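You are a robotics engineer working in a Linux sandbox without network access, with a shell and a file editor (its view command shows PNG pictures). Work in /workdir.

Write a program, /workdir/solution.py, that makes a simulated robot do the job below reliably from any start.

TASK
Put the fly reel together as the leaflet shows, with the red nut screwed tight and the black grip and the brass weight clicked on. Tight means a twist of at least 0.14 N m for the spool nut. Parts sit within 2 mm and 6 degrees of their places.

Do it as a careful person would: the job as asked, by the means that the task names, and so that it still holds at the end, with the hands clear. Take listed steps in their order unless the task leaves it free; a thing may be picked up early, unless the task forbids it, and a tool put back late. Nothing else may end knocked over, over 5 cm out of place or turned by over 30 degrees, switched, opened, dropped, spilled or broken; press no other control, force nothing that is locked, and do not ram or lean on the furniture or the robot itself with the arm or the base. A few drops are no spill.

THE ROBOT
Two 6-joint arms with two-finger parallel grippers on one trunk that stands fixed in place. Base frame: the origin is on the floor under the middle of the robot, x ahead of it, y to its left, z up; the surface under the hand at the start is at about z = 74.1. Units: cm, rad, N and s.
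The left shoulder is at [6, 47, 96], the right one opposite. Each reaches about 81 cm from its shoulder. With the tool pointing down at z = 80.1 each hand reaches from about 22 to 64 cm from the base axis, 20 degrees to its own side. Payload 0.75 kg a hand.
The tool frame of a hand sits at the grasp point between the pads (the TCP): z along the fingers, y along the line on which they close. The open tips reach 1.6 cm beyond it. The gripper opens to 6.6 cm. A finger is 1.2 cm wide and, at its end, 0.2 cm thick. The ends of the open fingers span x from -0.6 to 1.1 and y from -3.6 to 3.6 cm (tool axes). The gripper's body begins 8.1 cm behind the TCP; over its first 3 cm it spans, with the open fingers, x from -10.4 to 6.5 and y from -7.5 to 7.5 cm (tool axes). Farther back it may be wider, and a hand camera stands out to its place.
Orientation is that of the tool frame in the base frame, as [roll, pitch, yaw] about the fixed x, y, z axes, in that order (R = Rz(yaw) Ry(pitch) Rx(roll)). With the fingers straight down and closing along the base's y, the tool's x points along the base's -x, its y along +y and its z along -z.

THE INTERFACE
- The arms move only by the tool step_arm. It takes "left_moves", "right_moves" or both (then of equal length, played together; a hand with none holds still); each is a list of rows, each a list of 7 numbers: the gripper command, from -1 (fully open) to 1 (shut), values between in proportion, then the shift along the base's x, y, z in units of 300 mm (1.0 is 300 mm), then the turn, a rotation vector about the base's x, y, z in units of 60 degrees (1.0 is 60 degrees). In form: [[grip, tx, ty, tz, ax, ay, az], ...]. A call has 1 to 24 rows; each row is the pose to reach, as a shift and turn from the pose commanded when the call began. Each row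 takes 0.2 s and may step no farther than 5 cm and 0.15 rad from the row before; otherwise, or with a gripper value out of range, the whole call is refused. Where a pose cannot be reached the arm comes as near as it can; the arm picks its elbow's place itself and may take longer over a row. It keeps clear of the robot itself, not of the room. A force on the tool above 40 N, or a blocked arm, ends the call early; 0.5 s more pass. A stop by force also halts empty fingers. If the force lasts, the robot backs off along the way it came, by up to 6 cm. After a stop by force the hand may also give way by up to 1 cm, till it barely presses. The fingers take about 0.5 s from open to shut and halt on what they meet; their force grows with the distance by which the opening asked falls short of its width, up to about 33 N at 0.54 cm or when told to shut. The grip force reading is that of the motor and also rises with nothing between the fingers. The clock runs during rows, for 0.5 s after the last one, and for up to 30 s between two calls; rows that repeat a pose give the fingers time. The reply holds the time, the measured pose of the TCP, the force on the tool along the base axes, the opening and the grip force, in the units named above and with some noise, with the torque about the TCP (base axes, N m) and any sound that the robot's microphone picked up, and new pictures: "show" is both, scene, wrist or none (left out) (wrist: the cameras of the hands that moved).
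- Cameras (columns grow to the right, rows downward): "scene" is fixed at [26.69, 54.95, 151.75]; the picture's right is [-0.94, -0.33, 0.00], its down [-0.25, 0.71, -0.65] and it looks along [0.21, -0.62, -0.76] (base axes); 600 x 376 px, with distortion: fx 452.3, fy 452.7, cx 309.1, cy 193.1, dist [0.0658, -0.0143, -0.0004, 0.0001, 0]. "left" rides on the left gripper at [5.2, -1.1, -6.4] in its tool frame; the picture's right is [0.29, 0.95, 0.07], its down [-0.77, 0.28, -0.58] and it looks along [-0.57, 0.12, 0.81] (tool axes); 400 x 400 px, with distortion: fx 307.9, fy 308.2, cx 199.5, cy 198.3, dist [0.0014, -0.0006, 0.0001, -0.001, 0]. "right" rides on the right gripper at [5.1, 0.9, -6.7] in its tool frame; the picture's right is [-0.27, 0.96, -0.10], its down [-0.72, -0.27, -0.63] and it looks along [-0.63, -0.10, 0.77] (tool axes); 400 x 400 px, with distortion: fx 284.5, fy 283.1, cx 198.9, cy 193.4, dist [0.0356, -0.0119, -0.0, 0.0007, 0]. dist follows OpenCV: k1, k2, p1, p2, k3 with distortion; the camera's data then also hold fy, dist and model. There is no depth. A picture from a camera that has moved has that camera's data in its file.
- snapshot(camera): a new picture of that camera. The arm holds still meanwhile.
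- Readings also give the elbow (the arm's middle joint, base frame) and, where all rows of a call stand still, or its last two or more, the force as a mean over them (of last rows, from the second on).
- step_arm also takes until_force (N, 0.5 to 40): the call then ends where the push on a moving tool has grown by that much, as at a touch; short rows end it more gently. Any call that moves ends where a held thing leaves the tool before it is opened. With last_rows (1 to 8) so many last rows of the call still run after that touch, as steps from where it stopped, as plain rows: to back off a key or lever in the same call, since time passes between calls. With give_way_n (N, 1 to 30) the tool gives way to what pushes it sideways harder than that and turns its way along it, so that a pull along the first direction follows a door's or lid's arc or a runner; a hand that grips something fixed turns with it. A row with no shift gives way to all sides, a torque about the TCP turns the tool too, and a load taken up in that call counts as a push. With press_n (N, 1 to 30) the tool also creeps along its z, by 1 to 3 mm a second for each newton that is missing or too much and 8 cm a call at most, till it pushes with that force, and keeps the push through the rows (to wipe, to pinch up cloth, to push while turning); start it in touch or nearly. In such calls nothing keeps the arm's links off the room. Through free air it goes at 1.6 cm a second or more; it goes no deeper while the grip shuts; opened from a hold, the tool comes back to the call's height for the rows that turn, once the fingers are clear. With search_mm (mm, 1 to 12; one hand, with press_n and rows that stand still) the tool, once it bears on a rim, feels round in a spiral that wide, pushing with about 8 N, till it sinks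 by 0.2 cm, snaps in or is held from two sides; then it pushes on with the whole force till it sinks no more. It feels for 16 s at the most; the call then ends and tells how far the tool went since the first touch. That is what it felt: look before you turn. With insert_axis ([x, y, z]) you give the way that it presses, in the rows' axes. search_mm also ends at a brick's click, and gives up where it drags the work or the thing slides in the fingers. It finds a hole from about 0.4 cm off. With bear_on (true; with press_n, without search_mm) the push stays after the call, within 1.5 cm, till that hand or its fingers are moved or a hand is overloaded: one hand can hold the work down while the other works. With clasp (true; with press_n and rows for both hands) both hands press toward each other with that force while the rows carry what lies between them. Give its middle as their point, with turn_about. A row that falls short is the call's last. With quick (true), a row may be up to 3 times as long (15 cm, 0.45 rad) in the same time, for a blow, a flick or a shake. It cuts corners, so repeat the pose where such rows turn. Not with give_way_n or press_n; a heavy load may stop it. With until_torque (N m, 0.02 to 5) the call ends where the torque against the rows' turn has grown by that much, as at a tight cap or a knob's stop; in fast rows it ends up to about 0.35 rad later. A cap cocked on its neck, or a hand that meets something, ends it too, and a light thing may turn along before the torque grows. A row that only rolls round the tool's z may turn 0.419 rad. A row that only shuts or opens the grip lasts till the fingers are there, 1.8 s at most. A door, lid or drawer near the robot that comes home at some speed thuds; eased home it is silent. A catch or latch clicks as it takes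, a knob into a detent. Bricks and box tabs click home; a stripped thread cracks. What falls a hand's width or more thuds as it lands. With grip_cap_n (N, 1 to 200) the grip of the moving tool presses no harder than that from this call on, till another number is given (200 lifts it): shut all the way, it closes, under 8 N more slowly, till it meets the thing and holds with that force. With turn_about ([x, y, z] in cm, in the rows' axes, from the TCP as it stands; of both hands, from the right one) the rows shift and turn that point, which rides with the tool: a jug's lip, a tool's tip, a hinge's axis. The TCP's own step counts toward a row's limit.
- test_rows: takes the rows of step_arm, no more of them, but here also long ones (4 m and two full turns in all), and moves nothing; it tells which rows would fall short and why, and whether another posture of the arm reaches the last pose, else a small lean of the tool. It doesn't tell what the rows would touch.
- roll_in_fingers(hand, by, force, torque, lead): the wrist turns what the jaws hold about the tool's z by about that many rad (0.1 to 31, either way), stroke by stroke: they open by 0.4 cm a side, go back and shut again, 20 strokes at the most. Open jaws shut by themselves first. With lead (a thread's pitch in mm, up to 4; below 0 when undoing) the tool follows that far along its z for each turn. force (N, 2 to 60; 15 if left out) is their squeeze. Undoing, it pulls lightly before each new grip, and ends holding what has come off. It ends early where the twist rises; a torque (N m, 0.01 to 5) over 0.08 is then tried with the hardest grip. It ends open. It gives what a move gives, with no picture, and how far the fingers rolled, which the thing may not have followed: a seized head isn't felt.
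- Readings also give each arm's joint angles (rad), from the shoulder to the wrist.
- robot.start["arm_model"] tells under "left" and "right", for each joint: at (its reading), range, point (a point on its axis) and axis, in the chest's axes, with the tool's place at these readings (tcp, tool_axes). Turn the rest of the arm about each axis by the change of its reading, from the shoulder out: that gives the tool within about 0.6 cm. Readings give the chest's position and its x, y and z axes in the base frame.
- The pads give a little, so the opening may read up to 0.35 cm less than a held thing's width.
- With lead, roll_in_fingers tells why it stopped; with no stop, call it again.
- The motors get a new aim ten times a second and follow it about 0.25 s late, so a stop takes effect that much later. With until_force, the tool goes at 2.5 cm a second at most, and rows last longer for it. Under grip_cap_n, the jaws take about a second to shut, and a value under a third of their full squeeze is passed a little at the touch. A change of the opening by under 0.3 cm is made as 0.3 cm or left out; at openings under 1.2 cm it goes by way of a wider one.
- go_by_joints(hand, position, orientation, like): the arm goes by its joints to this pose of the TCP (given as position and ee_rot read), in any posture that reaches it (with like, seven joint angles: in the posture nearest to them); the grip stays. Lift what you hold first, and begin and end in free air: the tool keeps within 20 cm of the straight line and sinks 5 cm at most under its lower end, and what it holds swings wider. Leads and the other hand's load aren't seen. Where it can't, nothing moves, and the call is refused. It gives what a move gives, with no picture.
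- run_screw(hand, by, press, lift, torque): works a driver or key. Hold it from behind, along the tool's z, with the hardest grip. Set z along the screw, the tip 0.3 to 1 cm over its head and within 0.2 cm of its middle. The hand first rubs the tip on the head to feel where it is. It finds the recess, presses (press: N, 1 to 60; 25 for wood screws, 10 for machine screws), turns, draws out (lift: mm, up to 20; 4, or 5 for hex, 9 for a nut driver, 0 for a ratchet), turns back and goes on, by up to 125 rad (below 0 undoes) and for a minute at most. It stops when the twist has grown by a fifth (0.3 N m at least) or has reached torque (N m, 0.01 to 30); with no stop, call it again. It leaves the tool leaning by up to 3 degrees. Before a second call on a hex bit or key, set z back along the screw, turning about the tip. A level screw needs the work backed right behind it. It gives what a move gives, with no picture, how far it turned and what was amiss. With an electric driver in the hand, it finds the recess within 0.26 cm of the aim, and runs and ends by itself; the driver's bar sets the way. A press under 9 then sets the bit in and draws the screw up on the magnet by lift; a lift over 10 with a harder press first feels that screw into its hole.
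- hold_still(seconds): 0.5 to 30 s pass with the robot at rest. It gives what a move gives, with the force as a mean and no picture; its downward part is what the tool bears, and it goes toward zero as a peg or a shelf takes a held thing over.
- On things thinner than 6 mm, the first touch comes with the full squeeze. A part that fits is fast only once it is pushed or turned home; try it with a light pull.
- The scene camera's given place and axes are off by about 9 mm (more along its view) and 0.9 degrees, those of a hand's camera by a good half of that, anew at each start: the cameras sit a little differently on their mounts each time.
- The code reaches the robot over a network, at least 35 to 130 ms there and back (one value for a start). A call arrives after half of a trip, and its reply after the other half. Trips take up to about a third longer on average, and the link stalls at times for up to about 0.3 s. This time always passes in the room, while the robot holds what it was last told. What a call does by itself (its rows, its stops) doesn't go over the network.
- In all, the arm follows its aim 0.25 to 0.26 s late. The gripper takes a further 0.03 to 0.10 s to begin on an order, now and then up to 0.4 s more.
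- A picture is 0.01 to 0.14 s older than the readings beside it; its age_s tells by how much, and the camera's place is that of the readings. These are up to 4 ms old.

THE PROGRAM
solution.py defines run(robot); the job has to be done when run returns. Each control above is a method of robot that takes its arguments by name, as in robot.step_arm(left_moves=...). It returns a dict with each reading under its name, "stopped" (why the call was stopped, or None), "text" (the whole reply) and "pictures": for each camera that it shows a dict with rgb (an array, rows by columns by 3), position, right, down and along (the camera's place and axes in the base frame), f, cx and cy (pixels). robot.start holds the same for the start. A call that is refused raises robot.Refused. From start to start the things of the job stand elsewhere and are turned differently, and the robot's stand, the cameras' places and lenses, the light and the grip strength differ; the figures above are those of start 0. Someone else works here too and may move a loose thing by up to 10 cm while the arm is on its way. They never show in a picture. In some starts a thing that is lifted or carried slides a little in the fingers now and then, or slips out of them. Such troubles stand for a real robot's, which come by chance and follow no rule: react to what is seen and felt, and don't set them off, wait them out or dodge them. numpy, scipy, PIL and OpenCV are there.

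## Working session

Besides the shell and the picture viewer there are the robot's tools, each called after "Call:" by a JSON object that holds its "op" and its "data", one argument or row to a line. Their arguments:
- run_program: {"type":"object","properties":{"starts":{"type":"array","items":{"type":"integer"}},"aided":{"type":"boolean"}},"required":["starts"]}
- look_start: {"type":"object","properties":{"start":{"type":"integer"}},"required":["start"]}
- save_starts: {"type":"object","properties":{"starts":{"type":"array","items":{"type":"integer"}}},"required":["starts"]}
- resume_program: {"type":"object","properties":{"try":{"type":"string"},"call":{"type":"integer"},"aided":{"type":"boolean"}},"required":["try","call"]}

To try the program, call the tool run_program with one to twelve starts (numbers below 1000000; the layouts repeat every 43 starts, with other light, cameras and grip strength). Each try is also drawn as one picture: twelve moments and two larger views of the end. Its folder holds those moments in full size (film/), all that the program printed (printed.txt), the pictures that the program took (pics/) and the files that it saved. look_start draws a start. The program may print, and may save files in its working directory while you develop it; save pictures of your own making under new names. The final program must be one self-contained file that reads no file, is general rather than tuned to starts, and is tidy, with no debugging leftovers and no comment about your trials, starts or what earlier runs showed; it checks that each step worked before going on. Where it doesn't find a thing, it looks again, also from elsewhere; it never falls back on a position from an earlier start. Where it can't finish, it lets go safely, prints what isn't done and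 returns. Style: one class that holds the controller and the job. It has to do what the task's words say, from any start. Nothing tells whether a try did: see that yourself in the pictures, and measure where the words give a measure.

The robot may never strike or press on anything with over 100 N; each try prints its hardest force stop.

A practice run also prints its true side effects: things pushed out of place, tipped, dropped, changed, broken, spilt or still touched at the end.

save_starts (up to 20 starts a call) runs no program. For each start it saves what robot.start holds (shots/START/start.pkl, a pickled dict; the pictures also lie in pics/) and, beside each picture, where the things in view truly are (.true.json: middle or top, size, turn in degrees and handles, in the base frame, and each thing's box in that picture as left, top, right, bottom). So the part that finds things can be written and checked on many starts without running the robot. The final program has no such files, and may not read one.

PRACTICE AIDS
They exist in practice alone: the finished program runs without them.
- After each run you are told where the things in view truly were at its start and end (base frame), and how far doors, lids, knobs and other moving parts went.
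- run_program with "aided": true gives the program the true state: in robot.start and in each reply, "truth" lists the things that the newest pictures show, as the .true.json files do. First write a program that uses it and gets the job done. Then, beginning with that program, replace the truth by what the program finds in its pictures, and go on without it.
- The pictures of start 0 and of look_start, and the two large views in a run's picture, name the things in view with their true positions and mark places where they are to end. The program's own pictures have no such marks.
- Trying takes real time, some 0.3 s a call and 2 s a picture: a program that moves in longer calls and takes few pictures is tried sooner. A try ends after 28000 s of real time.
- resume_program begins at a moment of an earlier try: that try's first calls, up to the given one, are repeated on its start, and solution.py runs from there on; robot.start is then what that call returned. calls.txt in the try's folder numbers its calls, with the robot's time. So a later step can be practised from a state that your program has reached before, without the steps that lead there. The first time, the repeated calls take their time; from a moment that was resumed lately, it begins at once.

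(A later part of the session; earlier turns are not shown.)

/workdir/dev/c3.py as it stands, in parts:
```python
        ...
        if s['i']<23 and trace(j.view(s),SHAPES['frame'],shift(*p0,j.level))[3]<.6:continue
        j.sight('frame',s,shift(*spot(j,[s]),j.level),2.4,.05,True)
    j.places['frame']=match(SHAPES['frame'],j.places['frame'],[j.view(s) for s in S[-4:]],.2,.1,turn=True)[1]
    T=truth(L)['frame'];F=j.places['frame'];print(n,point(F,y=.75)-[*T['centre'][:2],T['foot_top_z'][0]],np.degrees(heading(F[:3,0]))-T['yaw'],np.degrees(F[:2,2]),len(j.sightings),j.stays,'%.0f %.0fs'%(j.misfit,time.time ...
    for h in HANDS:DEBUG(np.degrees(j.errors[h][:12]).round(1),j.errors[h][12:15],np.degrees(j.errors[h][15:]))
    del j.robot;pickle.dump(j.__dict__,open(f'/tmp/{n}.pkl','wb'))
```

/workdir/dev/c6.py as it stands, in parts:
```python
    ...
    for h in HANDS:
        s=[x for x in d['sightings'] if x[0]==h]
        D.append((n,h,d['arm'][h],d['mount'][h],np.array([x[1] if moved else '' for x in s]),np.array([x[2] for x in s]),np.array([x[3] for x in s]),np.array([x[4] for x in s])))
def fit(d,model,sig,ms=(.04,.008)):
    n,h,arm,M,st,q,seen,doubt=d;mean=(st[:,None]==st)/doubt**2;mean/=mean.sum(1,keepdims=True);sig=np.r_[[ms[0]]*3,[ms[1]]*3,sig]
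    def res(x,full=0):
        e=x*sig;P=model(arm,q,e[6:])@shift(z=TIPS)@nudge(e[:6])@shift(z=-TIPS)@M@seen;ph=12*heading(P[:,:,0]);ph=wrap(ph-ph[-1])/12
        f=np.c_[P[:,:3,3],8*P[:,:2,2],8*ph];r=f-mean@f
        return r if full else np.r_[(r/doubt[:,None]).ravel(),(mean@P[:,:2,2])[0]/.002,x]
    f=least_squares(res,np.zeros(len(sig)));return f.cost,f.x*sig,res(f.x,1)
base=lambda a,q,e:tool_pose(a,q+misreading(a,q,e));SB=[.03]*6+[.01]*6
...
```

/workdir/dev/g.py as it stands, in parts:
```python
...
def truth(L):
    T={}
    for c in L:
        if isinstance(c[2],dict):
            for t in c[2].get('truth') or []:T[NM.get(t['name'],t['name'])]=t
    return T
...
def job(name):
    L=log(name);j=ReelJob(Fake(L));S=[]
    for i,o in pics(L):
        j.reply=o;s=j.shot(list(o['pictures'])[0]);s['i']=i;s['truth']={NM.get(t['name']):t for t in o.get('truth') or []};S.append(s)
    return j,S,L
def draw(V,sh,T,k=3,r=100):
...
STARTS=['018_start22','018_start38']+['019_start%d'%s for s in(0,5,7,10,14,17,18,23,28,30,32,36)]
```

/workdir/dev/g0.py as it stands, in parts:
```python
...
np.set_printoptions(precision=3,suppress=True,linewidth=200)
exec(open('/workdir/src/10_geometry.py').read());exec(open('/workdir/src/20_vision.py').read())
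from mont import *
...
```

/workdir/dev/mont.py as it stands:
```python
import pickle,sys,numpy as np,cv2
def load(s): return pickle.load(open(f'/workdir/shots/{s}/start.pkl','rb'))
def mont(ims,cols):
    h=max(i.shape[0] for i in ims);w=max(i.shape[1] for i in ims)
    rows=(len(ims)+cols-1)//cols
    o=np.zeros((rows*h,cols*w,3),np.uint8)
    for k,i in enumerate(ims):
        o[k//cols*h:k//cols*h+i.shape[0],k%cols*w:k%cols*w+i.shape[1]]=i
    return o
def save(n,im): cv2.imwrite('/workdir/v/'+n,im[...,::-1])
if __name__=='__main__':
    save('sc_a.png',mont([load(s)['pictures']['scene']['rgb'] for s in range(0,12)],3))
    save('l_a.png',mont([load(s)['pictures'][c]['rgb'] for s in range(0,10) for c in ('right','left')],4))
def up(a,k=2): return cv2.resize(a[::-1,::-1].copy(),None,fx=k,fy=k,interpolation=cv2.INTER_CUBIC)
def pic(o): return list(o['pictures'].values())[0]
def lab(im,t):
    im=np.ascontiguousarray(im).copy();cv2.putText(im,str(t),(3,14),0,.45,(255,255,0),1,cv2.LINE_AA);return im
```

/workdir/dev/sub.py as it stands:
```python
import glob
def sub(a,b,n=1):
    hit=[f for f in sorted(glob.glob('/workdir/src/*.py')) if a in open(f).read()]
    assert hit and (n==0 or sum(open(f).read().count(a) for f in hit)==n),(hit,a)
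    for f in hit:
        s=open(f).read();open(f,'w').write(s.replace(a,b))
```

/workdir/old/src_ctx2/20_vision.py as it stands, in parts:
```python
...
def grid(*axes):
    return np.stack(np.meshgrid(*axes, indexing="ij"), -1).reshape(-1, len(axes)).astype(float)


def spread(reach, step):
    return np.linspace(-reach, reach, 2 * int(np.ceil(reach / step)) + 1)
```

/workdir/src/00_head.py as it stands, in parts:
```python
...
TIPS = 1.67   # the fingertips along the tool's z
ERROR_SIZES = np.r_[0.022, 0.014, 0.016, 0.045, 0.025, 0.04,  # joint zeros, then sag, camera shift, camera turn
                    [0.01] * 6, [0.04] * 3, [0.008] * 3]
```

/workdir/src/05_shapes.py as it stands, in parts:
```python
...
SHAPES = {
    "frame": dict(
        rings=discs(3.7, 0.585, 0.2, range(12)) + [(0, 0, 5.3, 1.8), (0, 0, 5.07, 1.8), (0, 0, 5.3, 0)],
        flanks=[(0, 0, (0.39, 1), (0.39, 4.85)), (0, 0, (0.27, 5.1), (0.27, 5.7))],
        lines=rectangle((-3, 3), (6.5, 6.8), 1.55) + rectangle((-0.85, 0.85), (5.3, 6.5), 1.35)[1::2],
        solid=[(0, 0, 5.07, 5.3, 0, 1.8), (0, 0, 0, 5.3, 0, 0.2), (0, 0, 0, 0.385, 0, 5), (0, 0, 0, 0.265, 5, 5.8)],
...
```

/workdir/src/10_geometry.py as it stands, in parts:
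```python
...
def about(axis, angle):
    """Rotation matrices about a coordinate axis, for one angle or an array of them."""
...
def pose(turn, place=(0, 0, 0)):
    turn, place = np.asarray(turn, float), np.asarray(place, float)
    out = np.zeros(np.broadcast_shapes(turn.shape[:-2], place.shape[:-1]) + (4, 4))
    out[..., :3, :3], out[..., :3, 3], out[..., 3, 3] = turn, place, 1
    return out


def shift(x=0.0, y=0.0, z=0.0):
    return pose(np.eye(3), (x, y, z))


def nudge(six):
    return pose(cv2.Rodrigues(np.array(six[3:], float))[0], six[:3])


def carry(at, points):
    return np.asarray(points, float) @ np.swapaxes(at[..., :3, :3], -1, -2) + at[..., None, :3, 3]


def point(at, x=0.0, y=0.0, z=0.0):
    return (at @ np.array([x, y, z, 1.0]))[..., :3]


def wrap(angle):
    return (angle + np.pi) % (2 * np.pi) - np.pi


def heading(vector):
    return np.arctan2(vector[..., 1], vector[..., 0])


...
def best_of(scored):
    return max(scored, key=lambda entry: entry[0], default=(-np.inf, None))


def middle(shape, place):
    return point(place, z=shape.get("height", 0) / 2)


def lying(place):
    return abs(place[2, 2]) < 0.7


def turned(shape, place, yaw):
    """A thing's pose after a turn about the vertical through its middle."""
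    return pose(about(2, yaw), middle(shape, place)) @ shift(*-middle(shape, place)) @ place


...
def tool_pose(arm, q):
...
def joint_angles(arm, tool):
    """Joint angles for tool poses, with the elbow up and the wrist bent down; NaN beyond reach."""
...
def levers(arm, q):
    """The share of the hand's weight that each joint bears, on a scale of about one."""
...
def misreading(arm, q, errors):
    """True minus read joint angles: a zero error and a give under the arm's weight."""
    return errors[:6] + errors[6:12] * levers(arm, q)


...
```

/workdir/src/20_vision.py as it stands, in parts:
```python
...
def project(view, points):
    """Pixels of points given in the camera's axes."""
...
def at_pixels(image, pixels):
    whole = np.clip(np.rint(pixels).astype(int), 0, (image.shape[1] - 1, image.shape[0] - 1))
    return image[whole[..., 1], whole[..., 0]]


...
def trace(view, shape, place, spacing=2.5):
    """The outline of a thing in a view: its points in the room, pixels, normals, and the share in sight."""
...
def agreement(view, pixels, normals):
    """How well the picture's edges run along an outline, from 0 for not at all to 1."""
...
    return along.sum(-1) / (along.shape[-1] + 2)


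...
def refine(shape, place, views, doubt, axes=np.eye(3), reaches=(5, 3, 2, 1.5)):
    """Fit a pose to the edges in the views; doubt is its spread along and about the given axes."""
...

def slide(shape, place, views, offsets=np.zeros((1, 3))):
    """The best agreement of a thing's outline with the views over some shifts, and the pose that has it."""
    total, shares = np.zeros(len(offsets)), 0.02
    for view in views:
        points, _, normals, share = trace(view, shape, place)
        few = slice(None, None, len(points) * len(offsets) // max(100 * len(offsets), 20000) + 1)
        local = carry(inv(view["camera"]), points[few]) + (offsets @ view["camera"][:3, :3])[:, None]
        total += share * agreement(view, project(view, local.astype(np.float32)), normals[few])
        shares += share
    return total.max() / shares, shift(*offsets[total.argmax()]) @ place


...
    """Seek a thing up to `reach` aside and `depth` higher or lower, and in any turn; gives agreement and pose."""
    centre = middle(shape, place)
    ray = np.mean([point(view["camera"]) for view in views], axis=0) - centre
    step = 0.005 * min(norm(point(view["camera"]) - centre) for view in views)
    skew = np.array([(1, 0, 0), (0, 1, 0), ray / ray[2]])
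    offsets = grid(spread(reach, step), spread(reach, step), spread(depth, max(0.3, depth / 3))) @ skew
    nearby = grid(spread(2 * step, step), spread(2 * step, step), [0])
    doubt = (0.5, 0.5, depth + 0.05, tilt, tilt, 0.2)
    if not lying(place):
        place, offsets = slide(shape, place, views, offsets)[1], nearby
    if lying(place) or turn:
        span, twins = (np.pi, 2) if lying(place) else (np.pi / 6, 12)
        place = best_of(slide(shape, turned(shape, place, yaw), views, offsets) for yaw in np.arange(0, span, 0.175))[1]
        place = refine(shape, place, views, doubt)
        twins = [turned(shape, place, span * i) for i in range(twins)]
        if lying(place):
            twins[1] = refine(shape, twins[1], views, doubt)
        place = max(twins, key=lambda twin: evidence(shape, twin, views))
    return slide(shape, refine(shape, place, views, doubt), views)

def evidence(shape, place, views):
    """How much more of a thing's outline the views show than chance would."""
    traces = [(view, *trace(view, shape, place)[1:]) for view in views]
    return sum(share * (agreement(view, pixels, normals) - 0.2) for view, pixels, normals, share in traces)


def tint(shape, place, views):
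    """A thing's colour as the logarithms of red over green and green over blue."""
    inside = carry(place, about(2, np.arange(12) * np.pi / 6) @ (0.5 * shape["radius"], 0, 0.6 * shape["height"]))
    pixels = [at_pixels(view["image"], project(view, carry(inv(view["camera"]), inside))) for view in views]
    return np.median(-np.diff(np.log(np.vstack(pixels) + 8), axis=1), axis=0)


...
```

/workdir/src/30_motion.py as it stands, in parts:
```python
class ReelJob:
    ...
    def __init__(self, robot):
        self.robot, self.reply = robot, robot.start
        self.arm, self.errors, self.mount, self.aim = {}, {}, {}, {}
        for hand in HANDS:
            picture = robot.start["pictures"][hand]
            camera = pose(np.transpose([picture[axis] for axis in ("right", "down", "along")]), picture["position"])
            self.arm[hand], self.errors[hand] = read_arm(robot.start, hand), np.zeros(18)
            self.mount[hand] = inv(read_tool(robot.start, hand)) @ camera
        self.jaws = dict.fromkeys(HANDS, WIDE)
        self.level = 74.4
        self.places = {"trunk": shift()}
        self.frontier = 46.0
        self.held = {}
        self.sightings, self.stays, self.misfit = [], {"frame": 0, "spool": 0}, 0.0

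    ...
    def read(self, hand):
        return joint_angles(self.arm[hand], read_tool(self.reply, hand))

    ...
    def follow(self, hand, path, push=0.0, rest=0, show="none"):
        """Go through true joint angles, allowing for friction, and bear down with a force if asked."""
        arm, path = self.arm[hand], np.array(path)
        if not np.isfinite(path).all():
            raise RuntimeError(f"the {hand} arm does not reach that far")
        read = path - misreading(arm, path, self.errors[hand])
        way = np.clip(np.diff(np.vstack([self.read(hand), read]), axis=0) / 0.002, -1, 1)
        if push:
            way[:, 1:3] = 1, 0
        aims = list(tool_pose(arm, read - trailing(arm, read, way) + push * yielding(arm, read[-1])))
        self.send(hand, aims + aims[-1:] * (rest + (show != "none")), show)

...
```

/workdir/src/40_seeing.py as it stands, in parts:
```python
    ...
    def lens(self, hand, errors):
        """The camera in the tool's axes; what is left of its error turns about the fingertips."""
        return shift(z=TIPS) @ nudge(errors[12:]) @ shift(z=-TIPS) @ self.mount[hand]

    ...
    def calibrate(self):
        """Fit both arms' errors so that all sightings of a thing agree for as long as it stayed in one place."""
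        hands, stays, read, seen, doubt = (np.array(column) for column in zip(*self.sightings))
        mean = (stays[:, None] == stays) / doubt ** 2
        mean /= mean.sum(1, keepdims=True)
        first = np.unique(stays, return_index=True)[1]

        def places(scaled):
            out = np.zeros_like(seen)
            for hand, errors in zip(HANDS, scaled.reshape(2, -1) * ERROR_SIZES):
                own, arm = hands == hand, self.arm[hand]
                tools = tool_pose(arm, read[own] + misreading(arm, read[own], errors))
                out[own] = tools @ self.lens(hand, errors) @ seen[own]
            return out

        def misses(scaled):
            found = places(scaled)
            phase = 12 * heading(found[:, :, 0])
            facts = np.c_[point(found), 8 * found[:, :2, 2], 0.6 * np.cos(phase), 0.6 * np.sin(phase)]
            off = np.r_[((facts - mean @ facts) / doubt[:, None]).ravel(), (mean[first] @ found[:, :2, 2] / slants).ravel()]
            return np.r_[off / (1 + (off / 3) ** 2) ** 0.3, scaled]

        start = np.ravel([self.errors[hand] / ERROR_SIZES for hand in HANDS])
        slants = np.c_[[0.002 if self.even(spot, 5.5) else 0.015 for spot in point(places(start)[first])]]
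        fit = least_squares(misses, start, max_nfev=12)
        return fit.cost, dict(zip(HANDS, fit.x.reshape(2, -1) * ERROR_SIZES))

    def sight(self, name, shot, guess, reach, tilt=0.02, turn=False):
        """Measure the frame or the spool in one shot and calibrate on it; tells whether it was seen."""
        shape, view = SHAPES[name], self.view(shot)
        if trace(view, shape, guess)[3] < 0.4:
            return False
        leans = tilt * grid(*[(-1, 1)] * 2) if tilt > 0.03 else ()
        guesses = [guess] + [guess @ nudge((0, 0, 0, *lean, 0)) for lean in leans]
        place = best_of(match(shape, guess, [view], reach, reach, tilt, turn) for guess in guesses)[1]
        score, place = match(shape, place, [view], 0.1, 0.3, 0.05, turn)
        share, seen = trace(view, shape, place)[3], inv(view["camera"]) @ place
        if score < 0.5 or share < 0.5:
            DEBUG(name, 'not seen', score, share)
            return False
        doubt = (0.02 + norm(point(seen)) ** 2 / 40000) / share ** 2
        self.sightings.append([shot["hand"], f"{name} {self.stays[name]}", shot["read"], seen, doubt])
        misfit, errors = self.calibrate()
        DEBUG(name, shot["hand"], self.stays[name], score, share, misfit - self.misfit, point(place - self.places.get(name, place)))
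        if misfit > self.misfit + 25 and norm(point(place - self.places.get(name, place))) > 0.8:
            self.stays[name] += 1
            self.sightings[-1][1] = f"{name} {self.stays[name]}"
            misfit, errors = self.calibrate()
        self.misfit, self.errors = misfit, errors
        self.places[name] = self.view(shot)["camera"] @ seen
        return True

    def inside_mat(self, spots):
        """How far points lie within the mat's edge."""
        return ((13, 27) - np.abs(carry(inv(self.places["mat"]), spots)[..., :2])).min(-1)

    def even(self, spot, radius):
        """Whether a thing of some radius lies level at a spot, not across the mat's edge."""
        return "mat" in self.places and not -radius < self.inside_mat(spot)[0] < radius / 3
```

View /workdir/v/a.png

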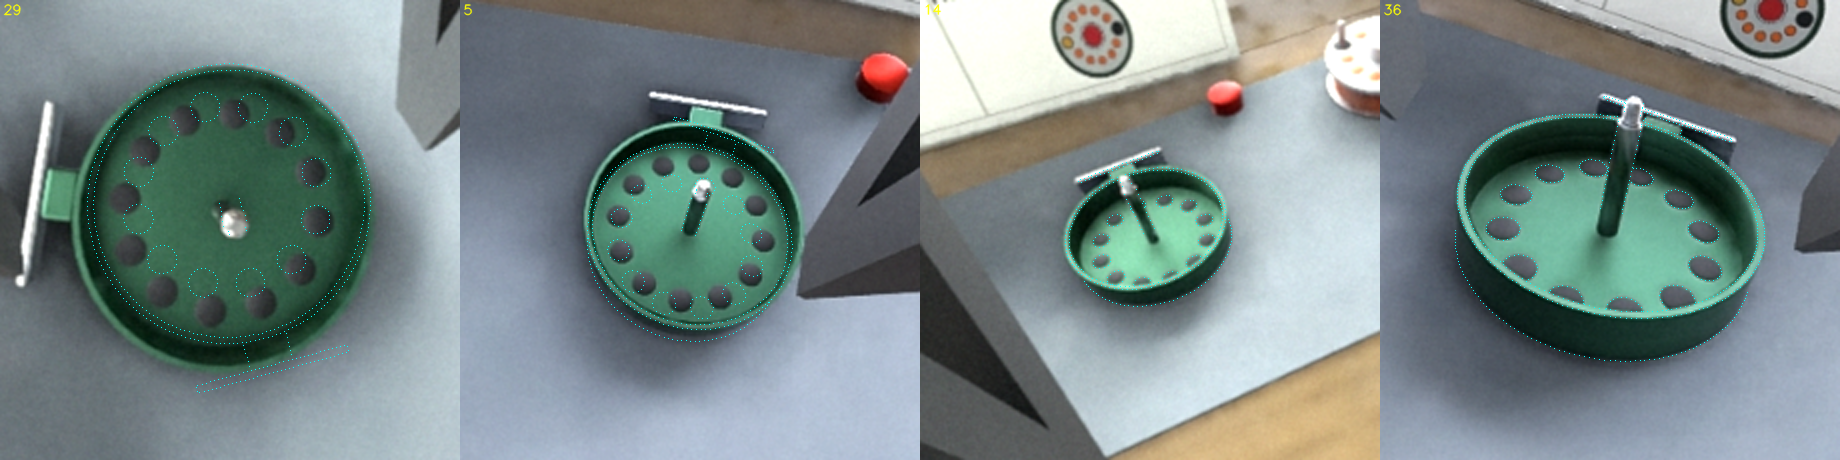

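```bash
cd /workdir/dev && python3 - <<'EOF'
from sub import *
s=open('/workdir/src/20_vision.py').read()
a=s.index('def slide(');b=s.index('def evidence(')
s=s[:a]+'''def slide(shape, place, views, offsets=np.zeros((1, 3))):
    """The best agreement of a thing's outline with the views over some shifts, and the pose that has it."""
    total, shares = np.zeros(len(offsets)), 0.02
    for view in views:
        points, pixels, normals, share = trace(view, shape, place)
        few = slice(None, None, len(points) // max(160, 30000 // len(offsets)) + 1)
        moves = project(view, carry(inv(view["camera"]), points[few] + 0.01 * np.eye(3)[:, None])) - pixels[few]
        total += share * agreement(view, pixels[few] + np.tensordot(100 * offsets, moves, 1), normals[few])
        shares += share
    return total.max() / shares, shift(*offsets[total.argmax()]) @ place


def match(shape, place, views, reach, depth, tilt=0.02, turn=False):
    """Seek a thing up to `reach` aside and `depth` higher or lower, if asked in any turn; gives agreement and pose."""
    rays = [point(view["camera"]) - middle(shape, place) for view in views]
    step, ray = 0.006 * norm(rays, axis=1).min(), np.mean(rays, axis=0)
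    offsets = grid(spread(reach, step), spread(reach, step), spread(depth, 0.4)) @ [(1, 0, 0), (0, 1, 0), ray / ray[2]]
    doubt = (0.5, 0.5, depth + 0.03, tilt, tilt, 0.2)
    twins = 2 if lying(place) else 12 if turn and "through" not in shape else 0
    yaws = np.arange(0, 2 * np.pi / twins, 0.131) if twins else [0]
    rough = sorted((slide(shape, turned(shape, place, yaw), views, offsets) for yaw in yaws), key=lambda fit: -fit[0])
    place = best_of(slide(shape, refine(shape, start, views, doubt), views) for _, start in rough[:2])[1]
    if twins:
        alike = [turned(shape, place, 2 * np.pi * i / twins) for i in range(twins)]
        if lying(place):
            alike[1] = refine(shape, alike[1], views, doubt)
        place = max(alike, key=lambda twin: evidence(shape, twin, views))
    return slide(shape, refine(shape, place, views, doubt, reaches=(3, 2, 1.5)), views)


'''+s[b:]
s=s.replace('''    along = (at_pixels(view["field"], pixels) * (normals[..., 0] - 1j * normals[..., 1]) ** 2).real
    return along.sum(-1) / (along.shape[-1] + 2)''','''    return (at_pixels(view["field"], pixels) @ (normals @ (1, -1j)) ** 2).real / (len(normals) + 2)''')
s=s.replace('''    whole = np.clip(np.rint(pixels).astype(int), 0, (image.shape[1] - 1, image.shape[0] - 1))
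    return image[whole[..., 1], whole[..., 0]]''','''    return image[tuple((pixels[..., 1 - i] + 0.5).astype(int).clip(0, image.shape[i] - 1) for i in (0, 1))]''')
open('/workdir/src/20_vision.py','w').write(s)
sub('''        leans = tilt * grid(*[(-1, 1)] * 2) if tilt > 0.03 else ()
        guesses = [guess] + [guess @ nudge((0, 0, 0, *lean, 0)) for lean in leans]
        place = best_of(match(shape, guess, [view], reach, reach, tilt, turn) for guess in guesses)[1]
        score, place = match(shape, place, [view], 0.1, 0.3, 0.05, turn)
''','''        score, place = match(shape, guess, [view], reach, reach, 0.1, turn)
''')
sub('reach, tilt=0.02, turn=False):\n        """Measure','reach, turn=False):\n        """Measure')
sub('score < 0.5 or','score < 0.6 or')
sub('[(0, 0, 5.3, 1.8), (0, 0, 5.07, 1.8), (0, 0, 5.3, 0)],','[(0, 0, 5.3, 1.8), (0, 0, 5.07, 1.8), (0, 0, 5.3, 0)],')
s=open('c3.py').read().replace('2.4,.05,True','2.4,True');open('c3.py','w').write(s)
EOF
export OMP_NUM_THREADS=1; python3 c3.py; python3 c6.py | head -4
```

```text
018_start22 [-0.21  0.15 -0.01] -0.3073903417551236 [-0.4   0.15] 20 {'frame': 0, 'spool': 0} 32 15s
018_start38 [-0.26 -0.03  0.5 ] -0.1618149730195313 [-0.39  0.24] 21 {'frame': 0, 'spool': 0} 188 15s
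019_start0 [0.37 0.47 0.2 ] 0.310614168772986 [0.06 0.38] 21 {'frame': 0, 'spool': 0} 45 15s
019_start5 [0.17 0.02 0.08] -0.47569202383523645 [-0.18 -0.86] 21 {'frame': 1, 'spool': 0} 52 16s
019_start7 [ 0.07 -0.14  0.3 ] -0.5409153315272164 [-0.3  0.2] 21 {'frame': 1, 'spool': 0} 42 16s
019_start10 [0.36 0.04 0.11] -0.5204718097559606 [-0.13  0.44] 19 {'frame': 0, 'spool': 0} 21 14s
019_start14 [0.09 0.26 0.36] 0.3321810979118993 [-0.13  0.09] 20 {'frame': 0, 'spool': 0} 67 16s
019_start17 [ 0.14 -0.23  0.31] -0.8954942411145481 [0.03 0.08] 18 {'frame': 0, 'spool': 0} 63 14s
019_start18 [-0.16 -0.14  0.17] -0.5234661453006169 [-0.07 -0.07] 20 {'frame': 0, 'spool': 0} 44 15s
019_start23 [-0.45 -0.    0.13] 0.04156287331494468 [0.06 0.08] 19 {'frame': 0, 'spool': 0} 53 14s
019_start28 [ 0.73 -0.12  0.46] -0.17607945314740903 [-0.48  0.64] 20 {'frame': 0, 'spool': 0} 76 16s
019_start30 [ 0.17 -0.31  0.18] -0.8478395835942081 [-0.22  0.03] 21 {'frame': 0, 'spool': 0} 79 15s
019_start32 [-0.72 -0.06  0.32] 0.5850000404213063 [ 0.02 -0.24] 18 {'frame': 0, 'spool': 0} 24 12s
019_start36 [ 0.47 -0.01  0.36] -0.6942224807696249 [-0.18  1.02] 15 {'frame': 1, 'spool': 0} 33 14s
[  26.   10.   12. 2676.   14.   39.   27.   80.   16.   36.    8.   16.   52.   34.   28.  117.   13.   95.   13.  216.  182.   33.   15.  124.   13.   13.   17.   26.]
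[ 0.    0.17 -0.16  0.08 -0.15  0.02 -0.   -0.01  0.09  0.16 -0.02  0.  ] 
 [0.   0.69 0.49 2.38 1.12 1.96 0.   0.23 0.23 0.24 0.18 0.  ]
[ 0.01  0.01  0.   -0.03  0.12  0.  ] [0.03 0.03 0.02 0.19 0.22 0.14]
```

```bash
cd /workdir/dev && cat > c8.py <<'EOF'
from c6 import *
ims=[]
for d in D:
    c,e,r=fit(d,base,SB);z=norm(r/d[7][:,None],axis=1);i=z.argmax()
    if c>75:
        print(d[:2],round(c),i,r[i],d[7][i]);n=d[0];j,S,L=job(n);j.__dict__.update(pickle.load(open(f'/tmp/{n}.pkl','rb')))
        s=[s for s in S if np.allclose(s['read'],d[5][i])][0];v=j.view(s);P=v['camera']@d[6][i];sh=SHAPES['frame'];Q=refine(sh,j.places['frame'],[v],[.5]*3+[.05]*3);print('   ',slide(sh,P,[v])[0],slide(sh,Q,[v])[0],point(Q-P),np.degrees(P[:2,2]),np.degrees(Q[:2,2]));ims+=draw([v],sh,P,3,150)
save('a.png',mont(ims[:4],4))
EOF
python3 c8.py
```

```text
('018_start38', 'right') 2676 7 [ 0.07  0.08 -0.08  0.06  0.01 -1.88] 0.03273767101106602
    0.6365208244062243 0.7131087769855834 [0.01 0.01 0.01] [-0.23  0.44] [-0.4   0.27]
('019_start5', 'right') 80 1 [ 0.04 -0.05  0.02  0.16 -0.4   0.01] 0.04194404175816148
    0.6852678057857763 -0.09164839263587983 [-1.08 -6.26  0.13] [ 1.4  -3.49] [-0.53 -0.87]
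('019_start17', 'right') 117 5 [-0.11 -0.06  0.04  0.03 -0.07 -0.38] 0.032094067855427
    0.6181265870837174 0.7287160503910906 [ 0.17  0.17 -0.03] [ 0.33 -0.29] [ 0.43 -0.09]
('019_start18', 'right') 95 2 [ 0.01  0.06 -0.07 -0.72 -0.46  0.  ] 0.06831297876031833
    0.708562924495085 0.7723391791461722 [-0.04 -0.03  0.08] [-5.62 -3.28] [-0.46 -0.07]
('019_start23', 'right') 216 5 [ 0.05 -0.02 -0.   -0.01  0.01  0.65] 0.03572195185552641
    0.6068023696598862 0.7269054149562322 [ 0.01 -0.02  0.02] [ 0.56 -0.06] [ 0.34 -0.05]
('019_start28', 'left') 182 1 [-0.04 -0.03 -0.13 -0.56 -0.38 -0.02] 0.0423621416763951
    0.7257365511296684 0.7945406628008989 [-0.03 -0.03  0.15] [-5.03 -2.78] [-0.5   0.31]
('019_start30', 'right') 124 2 [-0.02  0.12 -0.11 -0.49 -0.65 -0.07] 0.10498283332902303
    0.7228163554447619 0.6879522797324084 [-0.01 -0.05  0.16] [-4.35 -4.52] [-0.18 -0.65]
```

View /workdir/v/a.png

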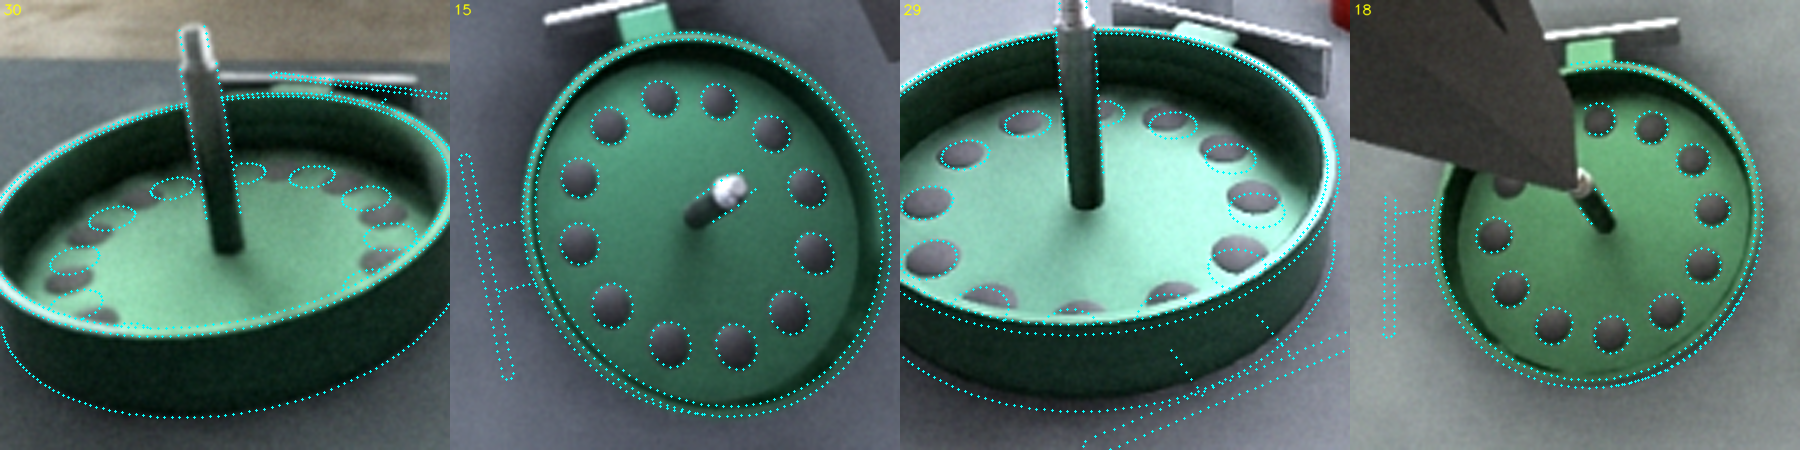

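```bash
cd /workdir/dev && python3 - <<'EOF'
from sub import *
sub('''    if twins:
        alike = [turned(shape, place, 2 * np.pi * i / twins) for i in range(twins)]
        if lying(place):
            alike[1] = refine(shape, alike[1], views, doubt)
        place = max(alike, key=lambda twin: evidence(shape, twin, views))
''','''    if lying(place):
        alike = [refine(shape, turned(shape, place, np.pi), views, doubt)]
    else:
        alike = [place @ pose(about(2, 2 * np.pi * i / twins)) for i in range(1, twins)]
    place = max([place, *alike], key=lambda twin: evidence(shape, twin, views))
''')
sub('''        hands, stays, read, seen, doubt = (np.array(column) for column in zip(*self.sightings))
''','''        hands, stays, read, seen, doubt = (np.array([shot[key] for shot in self.sightings])
                                           for key in ("hand", "stay", "read", "seen", "doubt"))
''')
sub('''        self.sightings.append([shot["hand"], f"{name} {self.stays[name]}", shot["read"], seen, doubt])
''','''        self.sightings.append(dict(shot, stay=f"{name} {self.stays[name]}", seen=seen, doubt=doubt, score=score))
''')
sub('self.sightings[-1][1] =','self.sightings[-1]["stay"] =')
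sub('''    def inside_mat(''','''    def review(self, name):
        """Measure each sighting of a thing again, starting from the best one of its stay, and calibrate anew."""
        for stay in range(self.stays[name] + 1):
            shots = [shot for shot in self.sightings if shot["stay"] == f"{name} {stay}"]
            best = best_of((shot["score"] - 3 * shot["doubt"], shot) for shot in shots)[1]
            for shot in shots:
                view, guess = self.view(shot), self.view(best)["camera"] @ best["seen"]
                shot["seen"] = inv(view["camera"]) @ match(SHAPES[name], guess, [view], 0.3, 0.4, 0.1)[1]
        self.misfit, self.errors = self.calibrate()

    def inside_mat(''')
s=open('c3.py').read().replace("    j.places['frame']=match","    j.review('frame')\n    j.places['frame']=match").replace("    del j.robot;","    del j.robot;j.sightings=[{k:x[k] for k in('hand','stay','read','seen','doubt','i')} for x in j.sightings];");open('c3.py','w').write(s)
s=open('c6.py').read().replace("s=[x for x in d['sightings'] if x[0]==h]","s=[list(x.values()) for x in d['sightings'] if x['hand']==h]");open('c6.py','w').write(s)
EOF
export OMP_NUM_THREADS=1; python3 c3.py; python3 c6.py | head -30
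```

```text
018_start22 [-0.21  0.14 -0.02] -0.3043987067036653 [-0.4   0.15] 20 {'frame': 0, 'spool': 0} 35 16s
018_start38 [-0.34  0.06  0.43] -0.31989769800814827 [-0.36  0.08] 21 {'frame': 2, 'spool': 0} 43 19s
019_start0 [0.37 0.49 0.2 ] 0.31235935596436093 [0.05 0.36] 21 {'frame': 0, 'spool': 0} 47 17s
019_start5 [0.15 0.02 0.08] -0.4696665271184344 [-0.17 -0.9 ] 21 {'frame': 1, 'spool': 0} 29 18s
019_start7 [ 0.08 -0.15  0.28] -0.5552048809179269 [-0.32  0.21] 21 {'frame': 1, 'spool': 0} 40 16s
019_start10 [0.38 0.03 0.13] -0.5256931987504885 [-0.15  0.43] 19 {'frame': 0, 'spool': 0} 20 16s
019_start14 [0.1  0.27 0.42] 0.3305729416621972 [-0.18  0.15] 20 {'frame': 0, 'spool': 0} 69 19s
019_start17 [ 0.19 -0.22  0.34] -0.7825963643894625 [0.04 0.17] 18 {'frame': 0, 'spool': 0} 22 14s
019_start18 [-0.14 -0.14  0.2 ] -0.5272518119202374 [-0.17 -0.06] 20 {'frame': 0, 'spool': 0} 41 17s
019_start23 [-0.48  0.    0.14] 0.05375067242907505 [0.06 0.09] 19 {'frame': 0, 'spool': 0} 27 16s
019_start28 [ 0.73 -0.11  0.44] -0.23783512232445503 [-0.54  0.57] 20 {'frame': 0, 'spool': 0} 43 18s
019_start30 [ 0.13 -0.33  0.16] -0.8277024758741192 [-0.26  0.01] 21 {'frame': 0, 'spool': 0} 59 19s
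019_start32 [-0.71 -0.05  0.33] 0.5591304784998243 [ 0.02 -0.24] 18 {'frame': 0, 'spool': 0} 25 16s
019_start36 [0.45 0.01 0.33] -0.5549185168317052 [-0.17  1.03] 15 {'frame': 1, 'spool': 0} 35 16s
[ 26.  12.  12. 500.  14.  41.  33.  11.  17.  34.   7.  17.  52.  36.  13.  13.  12.  76.  14.  15.  20.  37.  17.  72.  14.  13.  17.  27.]
[ 0.    0.28 -0.22  0.09 -0.2   0.02 -0.   -0.04  0.1   0.13  0.    0.  ] 
 [0.   0.47 0.5  2.39 1.07 1.96 0.   0.17 0.26 0.16 0.15 0.  ]
[ 0.01  0.01  0.   -0.04  0.13  0.  ] [0.03 0.03 0.01 0.17 0.21 0.14]
('018_start38', 'right') 
 [[-0.01 -0.14 -0.01  0.09 -0.    2.04  0.07  1.18  0.5   1.16  0.14  1.54  1.16]
 [ 0.09  0.02 -0.   -0.07 -0.02 -0.07  0.05  0.95  0.83  0.58  0.1   1.84  0.72]
 [ 0.04  0.1  -0.01 -0.05 -0.05 -0.04  0.04  0.89  0.73  0.83 -0.09  1.46  0.64]
 [-0.04  0.    0.03 -0.01  0.03 -0.05  0.03  0.82  0.66  1.26 -0.17  0.63 -2.86]
 [ 0.03 -0.02 -0.03 -0.08 -0.02 -0.04  0.03  1.01  0.95  0.72 -0.57  1.26 -1.87]
 [-0.03 -0.01  0.04  0.05  0.01 -0.09  0.03  0.62  1.03  0.54  0.27  1.45 -1.14]
 [ 0.02  0.01 -0.02  0.01 -0.04 -0.08  0.03  0.78  0.73  1.11  0.07  1.02 -0.25]
 [ 0.   -0.01  0.01  0.08 -0.   -0.05  0.03  0.87  0.54  1.65 -0.18  0.36  0.27]
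 [-0.02 -0.01 -0.05  0.02  0.02 -0.06  0.03  1.12  0.89  0.98 -0.62  1.07  1.38]
 [-0.02  0.01  0.04 -0.02  0.03 -0.06  0.03  0.74  0.67  1.24  0.15  0.64  2.9 ]]
('019_start18', 'right') 
 [[ 0.01 -0.05 -0.01  0.02  0.02 -0.    0.06  1.12  0.43  1.28  0.13  1.51  1.11]
 [-0.04 -0.02 -0.02 -0.03  0.02  0.02  0.05  0.89  0.77  0.69  0.12  1.78  0.91]
 [ 0.    0.06 -0.08 -0.6  -0.46  0.05  0.07  0.68  0.32  1.44  0.1   1.5   0.66]
 [-0.01 -0.01 -0.1   0.02 -0.01  0.03  0.1   0.93  0.01  1.86  0.12  1.35  0.9 ]
 [ 0.    0.   -0.01  0.03  0.02  0.01  0.03  0.71  0.91  0.74  0.05  1.63 -2.82]
 [-0.01 -0.01  0.02 -0.04  0.04 -0.01  0.03  0.95  0.22  2.08 -0.79  0.44 -1.92]
 [-0.01  0.   -0.02  0.03  0.02 -0.03  0.03  0.5   0.25  2.05  0.57  0.58 -1.19]
 [ 0.01  0.01  0.01 -0.01  0.04 -0.    0.03  0.74  0.48  1.49 -0.    1.17 -0.  ]
 [ 0.03  0.01 -0.01  0.03  0.02  0.    0.03  0.98  0.23  2.08 -0.57  0.57  1.18]
 [ 0.01 -0.02  0.02  0.04  0.02  0.01  0.03  0.58  0.21  2.11  0.82  0.43  1.89]
 [-0.01  0.01  0.01  0.06 -0.02 -0.01  0.04  1.03  1.03  0.64 -0.34  1.76  2.27]
 [-0.    0.02  0.02  0.03 -0.05  0.    0.03  0.75  0.49  1.47  0.06  1.05  2.73]]
('019_start30', 'right') 
 [[ 0.08 -0.02 -0.15 -0.04 -0.06  0.04  0.05  1.18  0.5   1.17  0.14  1.53  1.17]
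```

```bash
cd /workdir/dev && cat > c9.py <<'EOF'
from g import *
for n in sys.argv[1:]:
  j,S,L=job(n);j.__dict__.update(pickle.load(open(f'/tmp/{n}.pkl','rb')));print(j.arm['left']['hand'],j.arm['left']['fore'],j.arm['left']['upper'],j.even(point(j.places['frame']),5.5),j.inside_mat(point(j.places['frame'])))
  for x in j.sightings[-12:]:
    s=[s for s in S if s['i']==x['i']][0];v=j.view(s);P=v['camera']@x['seen'];print(x['hand'],point(P),np.degrees(P[:2,2]))
  print(np.degrees(j.places['frame'][:2,2]))
EOF
python3 c9.py 019_start28; grep -n "def even" -A4 ../src/40_seeing.py
```

```text
19.971286888931317 30.005074570812184 30.58047252741527 True [11.82]
right [40.5   6.75 74.72] [-0.71 -0.01]
right [40.45  6.71 74.7 ] [-0.64  0.11]
right [40.46  6.74 74.79] [-0.38  0.26]
right [40.5   6.7  74.76] [-0.7  -0.09]
left [40.48  6.72 74.78] [-0.23  0.22]
left [40.49  6.8  74.75] [-0.51  0.18]
left [40.52  6.7  74.8 ] [-0.2   0.24]
left [40.49  6.73 74.76] [-0.49  0.04]
left [40.47  6.73 74.76] [-0.79  0.2 ]
left [40.47  6.79 74.73] [-0.25  0.01]
left [40.53  6.7  74.78] [-0.71  0.16]
left [40.46  6.73 74.74] [-0.03  0.21]
[-0.54  0.57]
106:    def even(self, spot, radius):
107-        """Whether a thing of some radius lies level at a spot, not across the mat's edge."""
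108-        return "mat" in self.places and not -radius < self.inside_mat(spot)[0] < radius / 3
109-
```

```bash
cd /workdir/dev && cat > c10.py <<'EOF'
from c6 import *
import c6
D2=[]
for d in D:
    for _ in range(3):
        c,e,r=fit(d,base,SB);z=norm(r/d[7][:,None],axis=1)
        if z.max()<6:break
        k=np.arange(len(z))!=z.argmax();d=d[:4]+tuple(a[k] for a in d[4:])
    D2.append(d)
def test(t,model,sig,**k):
    R=[fit(d,model,sig,**k) for d in D2];E=np.array([r[1] for r in R]);print(t,'%.1f'%np.mean([r[0] for r in R]),np.vstack([r[2][-7:] for r in R]).std(0).round(3).tolist(),'\n   ',np.c_[E[:,:3],E[:,18:]].mean(0).round(3).tolist(),np.c_[E[:,:3],E[:,18:]].std(0).round(3).tolist())
test('base',base,SB)
test('mount',base,SB,ms=(.3,.008))
test('links',lambda a,q,e:base(dict(a,upper=a['upper']+e[12],fore=a['fore']+e[13],hand=a['hand']+e[14]),q,e),SB+[.3]*3)
test('tilt',lambda a,q,e:nudge([0,0,0,e[12],e[13],0])@base(a,q,e),SB+[.01]*2)
test('gain',lambda a,q,e:base(a,q+e[12:18]*(q-q.mean(0)),e),SB+[.01]*6)
test('sign',lambda a,q,e:base(a,q+e[12:18]*np.tanh(levers(a,q)/.05),e),SB+[.005]*6)
test('j6',lambda a,q,e:base(a,q+np.c_[0*q[:,:3],np.c_[np.cos(q[:,5]),np.sin(q[:,5])]@e[12:18].reshape(2,3)],e),SB+[.005]*6)
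EOF
python3 c10.py
```

```text
base 22.9 [0.018, 0.02, 0.026, 0.04, 0.027, 0.016] 
    [0.006, 0.006, 0.002] [0.025, 0.03, 0.008]
mount 22.0 [0.018, 0.019, 0.025, 0.04, 0.027, 0.017] 
    [0.005, 0.008, 0.016] [0.037, 0.046, 0.078]
links 21.6 [0.018, 0.019, 0.024, 0.04, 0.026, 0.016] 
    [0.002, 0.007, 0.001, -0.017, 0.069, 0.051] [0.023, 0.029, 0.002, 0.091, 0.096, 0.096]
tilt 16.5 [0.017, 0.018, 0.02, 0.037, 0.026, 0.015] 
    [0.009, 0.004, 0.004, 0.002, 0.007] [0.019, 0.022, 0.006, 0.003, 0.007]
gain 21.2 [0.018, 0.018, 0.024, 0.04, 0.026, 0.016] 
    [0.006, 0.006, 0.003, -0.0, -0.0, 0.001, -0.001, 0.002, 0.0] [0.026, 0.03, 0.007, 0.003, 0.003, 0.003, 0.002, 0.002, 0.001]
sign 22.3 [0.018, 0.018, 0.026, 0.04, 0.027, 0.016] 
    [0.006, 0.006, 0.003, -0.0, 0.0, -0.0, 0.0, 0.0, 0.0] [0.025, 0.03, 0.008, 0.0, 0.0, 0.0, 0.001, 0.001, 0.0]
j6 21.0 [0.017, 0.017, 0.026, 0.039, 0.026, 0.015] 
    [-0.001, 0.005, 0.002, -0.0, 0.0, -0.001, 0.0, -0.0, -0.0] [0.016, 0.025, 0.008, 0.002, 0.001, 0.002, 0.001, 0.001, 0.001]
```

```bash
cd /workdir/dev && python3 - <<'EOF'
from sub import *
sub('''    """True minus read joint angles: a zero error and a give under the arm's weight."""
    return errors[:6] + errors[6:12] * levers(arm, q)
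''','''    """True minus read joint angles: zero errors, a give under the arm's weight and a tilt of its base."""
    tilt = nudge((*arm["shoulder"], *errors[12:14], 0)) @ shift(*-arm["shoulder"])
    return wrap(joint_angles(arm, tilt @ tool_pose(arm, q + errors[:6] + errors[6:12] * levers(arm, q))) - q)
''')
sub('''np.r_[0.022, 0.014, 0.016, 0.045, 0.025, 0.04,  # joint zeros, then sag, camera shift, camera turn
                    [0.01] * 6, [0.04] * 3, [0.008] * 3]''','''np.r_[0.022, 0.014, 0.016, 0.045, 0.025, 0.04,  # joint zeros; then sag, base tilt, camera shift and turn
                    [0.007] * 6, [0.01] * 2, [0.04] * 3, [0.008] * 3]''')
sub('nudge(errors[12:])','nudge(errors[14:])')
sub('np.zeros(18)','0 * ERROR_SIZES')
sub('read = path - misreading(arm, path, self.errors[hand])','read = path - misreading(arm, path - misreading(arm, path, errors), errors)')
sub('arm, path = self.arm[hand], np.array(path)','arm, errors, path = self.arm[hand], self.errors[hand], np.array(path)')
sub('8 * found[:, :2, 2], 0.6','6 * found[:, :2, 2], 0.6')
EOF
export OMP_NUM_THREADS=1; python3 c3.py
cat > d1.py <<'EOF'
from g import *
R={}
for n in STARTS:
    j,S,L=job(n);j.__dict__.update(pickle.load(open(f'/tmp/{n}.pkl','rb')));T=truth(L);F=j.places['frame']
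    off=point(F,y=.75)-[*T['frame']['centre'][:2],T['frame']['foot_top_z'][0]];V=[j.view(s) for s in S[:18]];P={}
    for k in('spool','washer','gear','nut','bearing','weight','grip'):
        t=T[k];sh=SHAPES[k];G=shift(*off+[*t['centre'][:2],t['foot_top_z'][0]])
        if k=='grip':G=pose(about(1,1.5),off+t['centre'])@shift(z=-1.34)
        W=sorted([v for v in V if trace(v,sh,G)[3]>.7],key=lambda v:norm(point(v['camera']-G)))[:5]
        sc,Q=match(sh,G,W,.7,.4,turn=True);P[k]=Q;R.setdefault(k,[]).append([sc,len(W),*tint(sh,Q,W),*(middle(sh,Q)-middle(sh,G))])
        if k=='spool':R[k][-1].append(np.degrees(wrap(heading(Q[:3,0])-np.radians(t['yaw']))))
    pickle.dump((P,off),open(f'/tmp/{n}_P.pkl','wb'))
for k in R:print(k);print(np.array(R[k]).T[[0,1,2,3,6]+[7]*(k=='spool')])
EOF
python3 d1.py
```

```text
018_start22 [-0.25  0.17 -0.07] -0.28682320048942245 [-0.25  0.14] 20 {'frame': 0, 'spool': 0} 26 20s
018_start38 [-0.39  0.05  0.12] -0.1552497154078054 [-0.14 -0.03] 22 {'frame': 0, 'spool': 0} 26 21s
019_start0 [0.36 0.53 0.16] 0.33729498024358406 [0.01 0.18] 21 {'frame': 0, 'spool': 0} 34 20s
019_start5 [ 0.19 -0.04 -0.04] -0.7442204127854808 [-0.06 -0.34] 20 {'frame': 1, 'spool': 0} 17 19s
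019_start7 [-0.12 -0.17 -0.01] -0.507811344012751 [-0.02  0.11] 21 {'frame': 1, 'spool': 0} 17 19s
019_start10 [0.21 0.11 0.14] -0.1904949801530762 [-0.1   0.19] 19 {'frame': 0, 'spool': 0} 14 18s
019_start14 [-0.02  0.33  0.05] 0.41264093477951747 [0.26 0.08] 19 {'frame': 0, 'spool': 0} 47 20s
019_start17 [ 0.24 -0.19  0.43] -0.7770869769317983 [-0.16  0.06] 17 {'frame': 0, 'spool': 0} 17 16s
019_start18 [-0.21 -0.14  0.02] -0.5959259856582975 [ 0.07 -0.03] 20 {'frame': 0, 'spool': 0} 29 18s
019_start23 [-0.4  -0.01  0.13] -0.01783339470756573 [0.03 0.27] 19 {'frame': 0, 'spool': 0} 20 16s
019_start28 [ 0.57 -0.07  0.14] -0.1372472129811939 [-0.08  0.37] 20 {'frame': 0, 'spool': 0} 28 19s
019_start30 [-0.08 -0.3  -0.09] -0.7413293744969423 [ 0.22 -0.09] 21 {'frame': 0, 'spool': 0} 48 18s
019_start32 [-0.66 -0.14  0.19] 0.30871775093014264 [0.11 0.05] 19 {'frame': 0, 'spool': 0} 18 16s
019_start36 [0.45 0.02 0.15] -0.5666011792317107 [-0.07  0.64] 15 {'frame': 1, 'spool': 0} 28 17s
spool
[[  0.81   0.76   0.69   0.81   0.82   0.8    0.7    0.75   0.82   0.83   0.78   0.78   0.83   0.75]
 [  4.     4.     5.     4.     5.     4.     4.     4.     4.     2.     5.     5.     2.     1.  ]
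 [ -0.01  -0.01   0.    -0.01   0.     0.05  -0.     0.     0.01   0.03   0.03  -0.01   0.08   0.  ]
 [  0.02  -0.01   0.03  -0.02   0.01  -0.02   0.04   0.     0.03   0.04   0.01   0.07   0.11   0.01]
 [ -0.13  -0.25  -0.15  -0.21  -0.18  -0.12  -0.15  -0.21  -0.21  -0.13  -0.16  -0.21   0.1    0.04]
 [  0.17   0.74   0.82   0.07  -0.62   0.61   0.8  179.29  -0.31   0.02  -0.91  -0.44   0.02  -0.29]]
washer
[[ 0.79  0.66  0.85  0.68  0.75  0.74  0.5   0.68  0.84  0.74  0.7   0.77  0.84  0.77]
 [ 2.    3.    4.    3.    5.    3.    4.    3.    4.    5.    1.    3.    3.    3.  ]
 [ 0.38  0.27  0.29  0.33  0.35  0.25  0.25  0.27  0.35  0.25  0.38  0.36  0.27  0.21]
 [ 0.44  0.41  0.38  0.34  0.41  0.49  0.58  0.34  0.63  0.38  0.56  0.58  0.53  0.57]
 [-0.2  -0.16 -0.21 -0.09 -0.16 -0.25 -0.19 -0.38 -0.17 -0.23 -0.34 -0.12 -0.12 -0.11]]
gear
[[ 0.88  0.72  0.91  0.86  0.87  0.69  0.84  0.82  0.87  0.87  0.84  0.81  0.77  0.75]
 [ 3.    5.    3.    5.    5.    4.    5.    2.    3.    3.    3.    4.    3.    3.  ]
 [ 0.26  0.    0.01  0.07  0.13  0.19  0.    0.15  0.13  0.06  0.33  0.14  0.16  0.15]
 [ 0.86  0.41  0.39  0.6   0.81  1.02  0.01  0.36  0.81  0.12  0.91  0.98  0.78  1.03]
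 [-0.03 -0.15 -0.4  -0.18 -0.11 -0.28  0.01 -0.11 -0.02 -0.31 -0.21 -0.07 -0.13  0.  ]]
nut
[[ 0.8   0.83  0.81  0.79  0.79  0.79  0.59  0.84  0.77  0.79  0.52  0.76  0.78  0.66]
 [ 5.    4.    5.    2.    5.    3.    5.    5.    2.    2.    5.    3.    2.    2.  ]
 [ 1.15  0.82  1.12  1.45  1.17  1.3   1.31  0.97  1.35  1.41  1.02  1.38  1.52  1.32]
 [ 0.11  0.03  0.12 -0.1   0.02  0.59  0.52 -0.    0.41 -0.06  0.16  0.81  0.19  0.6 ]
 [-0.3  -0.25 -0.31  0.22 -0.21 -0.13 -0.25 -0.23 -0.19 -0.12 -0.05 -0.21 -0.02 -0.15]]
bearing
[[ 0.69  0.64  0.6   0.61  0.57  0.58  0.47  0.63  0.64  0.52  0.64  0.66  0.62  0.48]
 [ 2.    4.    4.    4.    4.    4.    5.    4.    5.    5.    5.    3.    3.    4.  ]
 [ 0.03 -0.   -0.02  0.02  0.01 -0.02  0.09  0.01  0.02  0.03  0.09  0.01  0.01 -0.04]
 [ 0.01 -0.05 -0.06 -0.01 -0.03  0.    0.1  -0.02  0.06  0.01  0.1   0.08 -0.02  0.03]
 [ 0.65 -0.35 -0.42 -0.04 -0.34 -0.53 -0.45 -0.36 -0.12 -0.47 -0.21  0.16 -0.44 -0.28]]
weight
[[ 0.61  0.62  0.69  0.71  0.6   0.68  0.65  0.65  0.71  0.7   0.73  0.64  0.63  0.45]
 [ 5.    5.    4.    1.    3.    5.    4.    5.    3.    2.    5.    2.    5.    2.  ]
 [ 0.03  0.19  0.22  0.11  0.23  0.06  0.25  0.23  0.26  0.3   0.27  0.15  0.24  0.24]
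 [ 0.47  1.12  0.84  0.77  1.01  0.38  1.05  0.65  0.82  0.95  0.9   0.77  0.94  0.94]
 [-0.27 -0.36 -0.15 -0.11  0.06 -0.08 -0.28 -0.34 -0.03 -0.35 -0.15 -0.11  0.04 -0.19]]
grip
[[ 0.7   0.54  0.62  0.47  0.58  0.56  0.42  0.54  0.62  0.46  0.62  0.4   0.5   0.52]
 [ 4.    4.    4.    3.    5.    2.    2.    2.    5.    3.    3.    5.    5.    3.  ]
 [-0.   -0.01 -0.05 -0.02  0.01 -0.01  0.    0.02 -0.   -0.02  0.08 -0.08  0.04 -0.02]
 [ 0.01 -0.07 -0.   -0.09 -0.04 -0.    0.06 -0.07  0.02  0.03  0.04  0.03  0.01  0.05]
 [-0.2  -0.25 -0.35 -0.3  -0.11 -0.47 -0.22 -0.69 -0.16 -0.57 -0.19 -0.48 -0.28 -0.39]]
```

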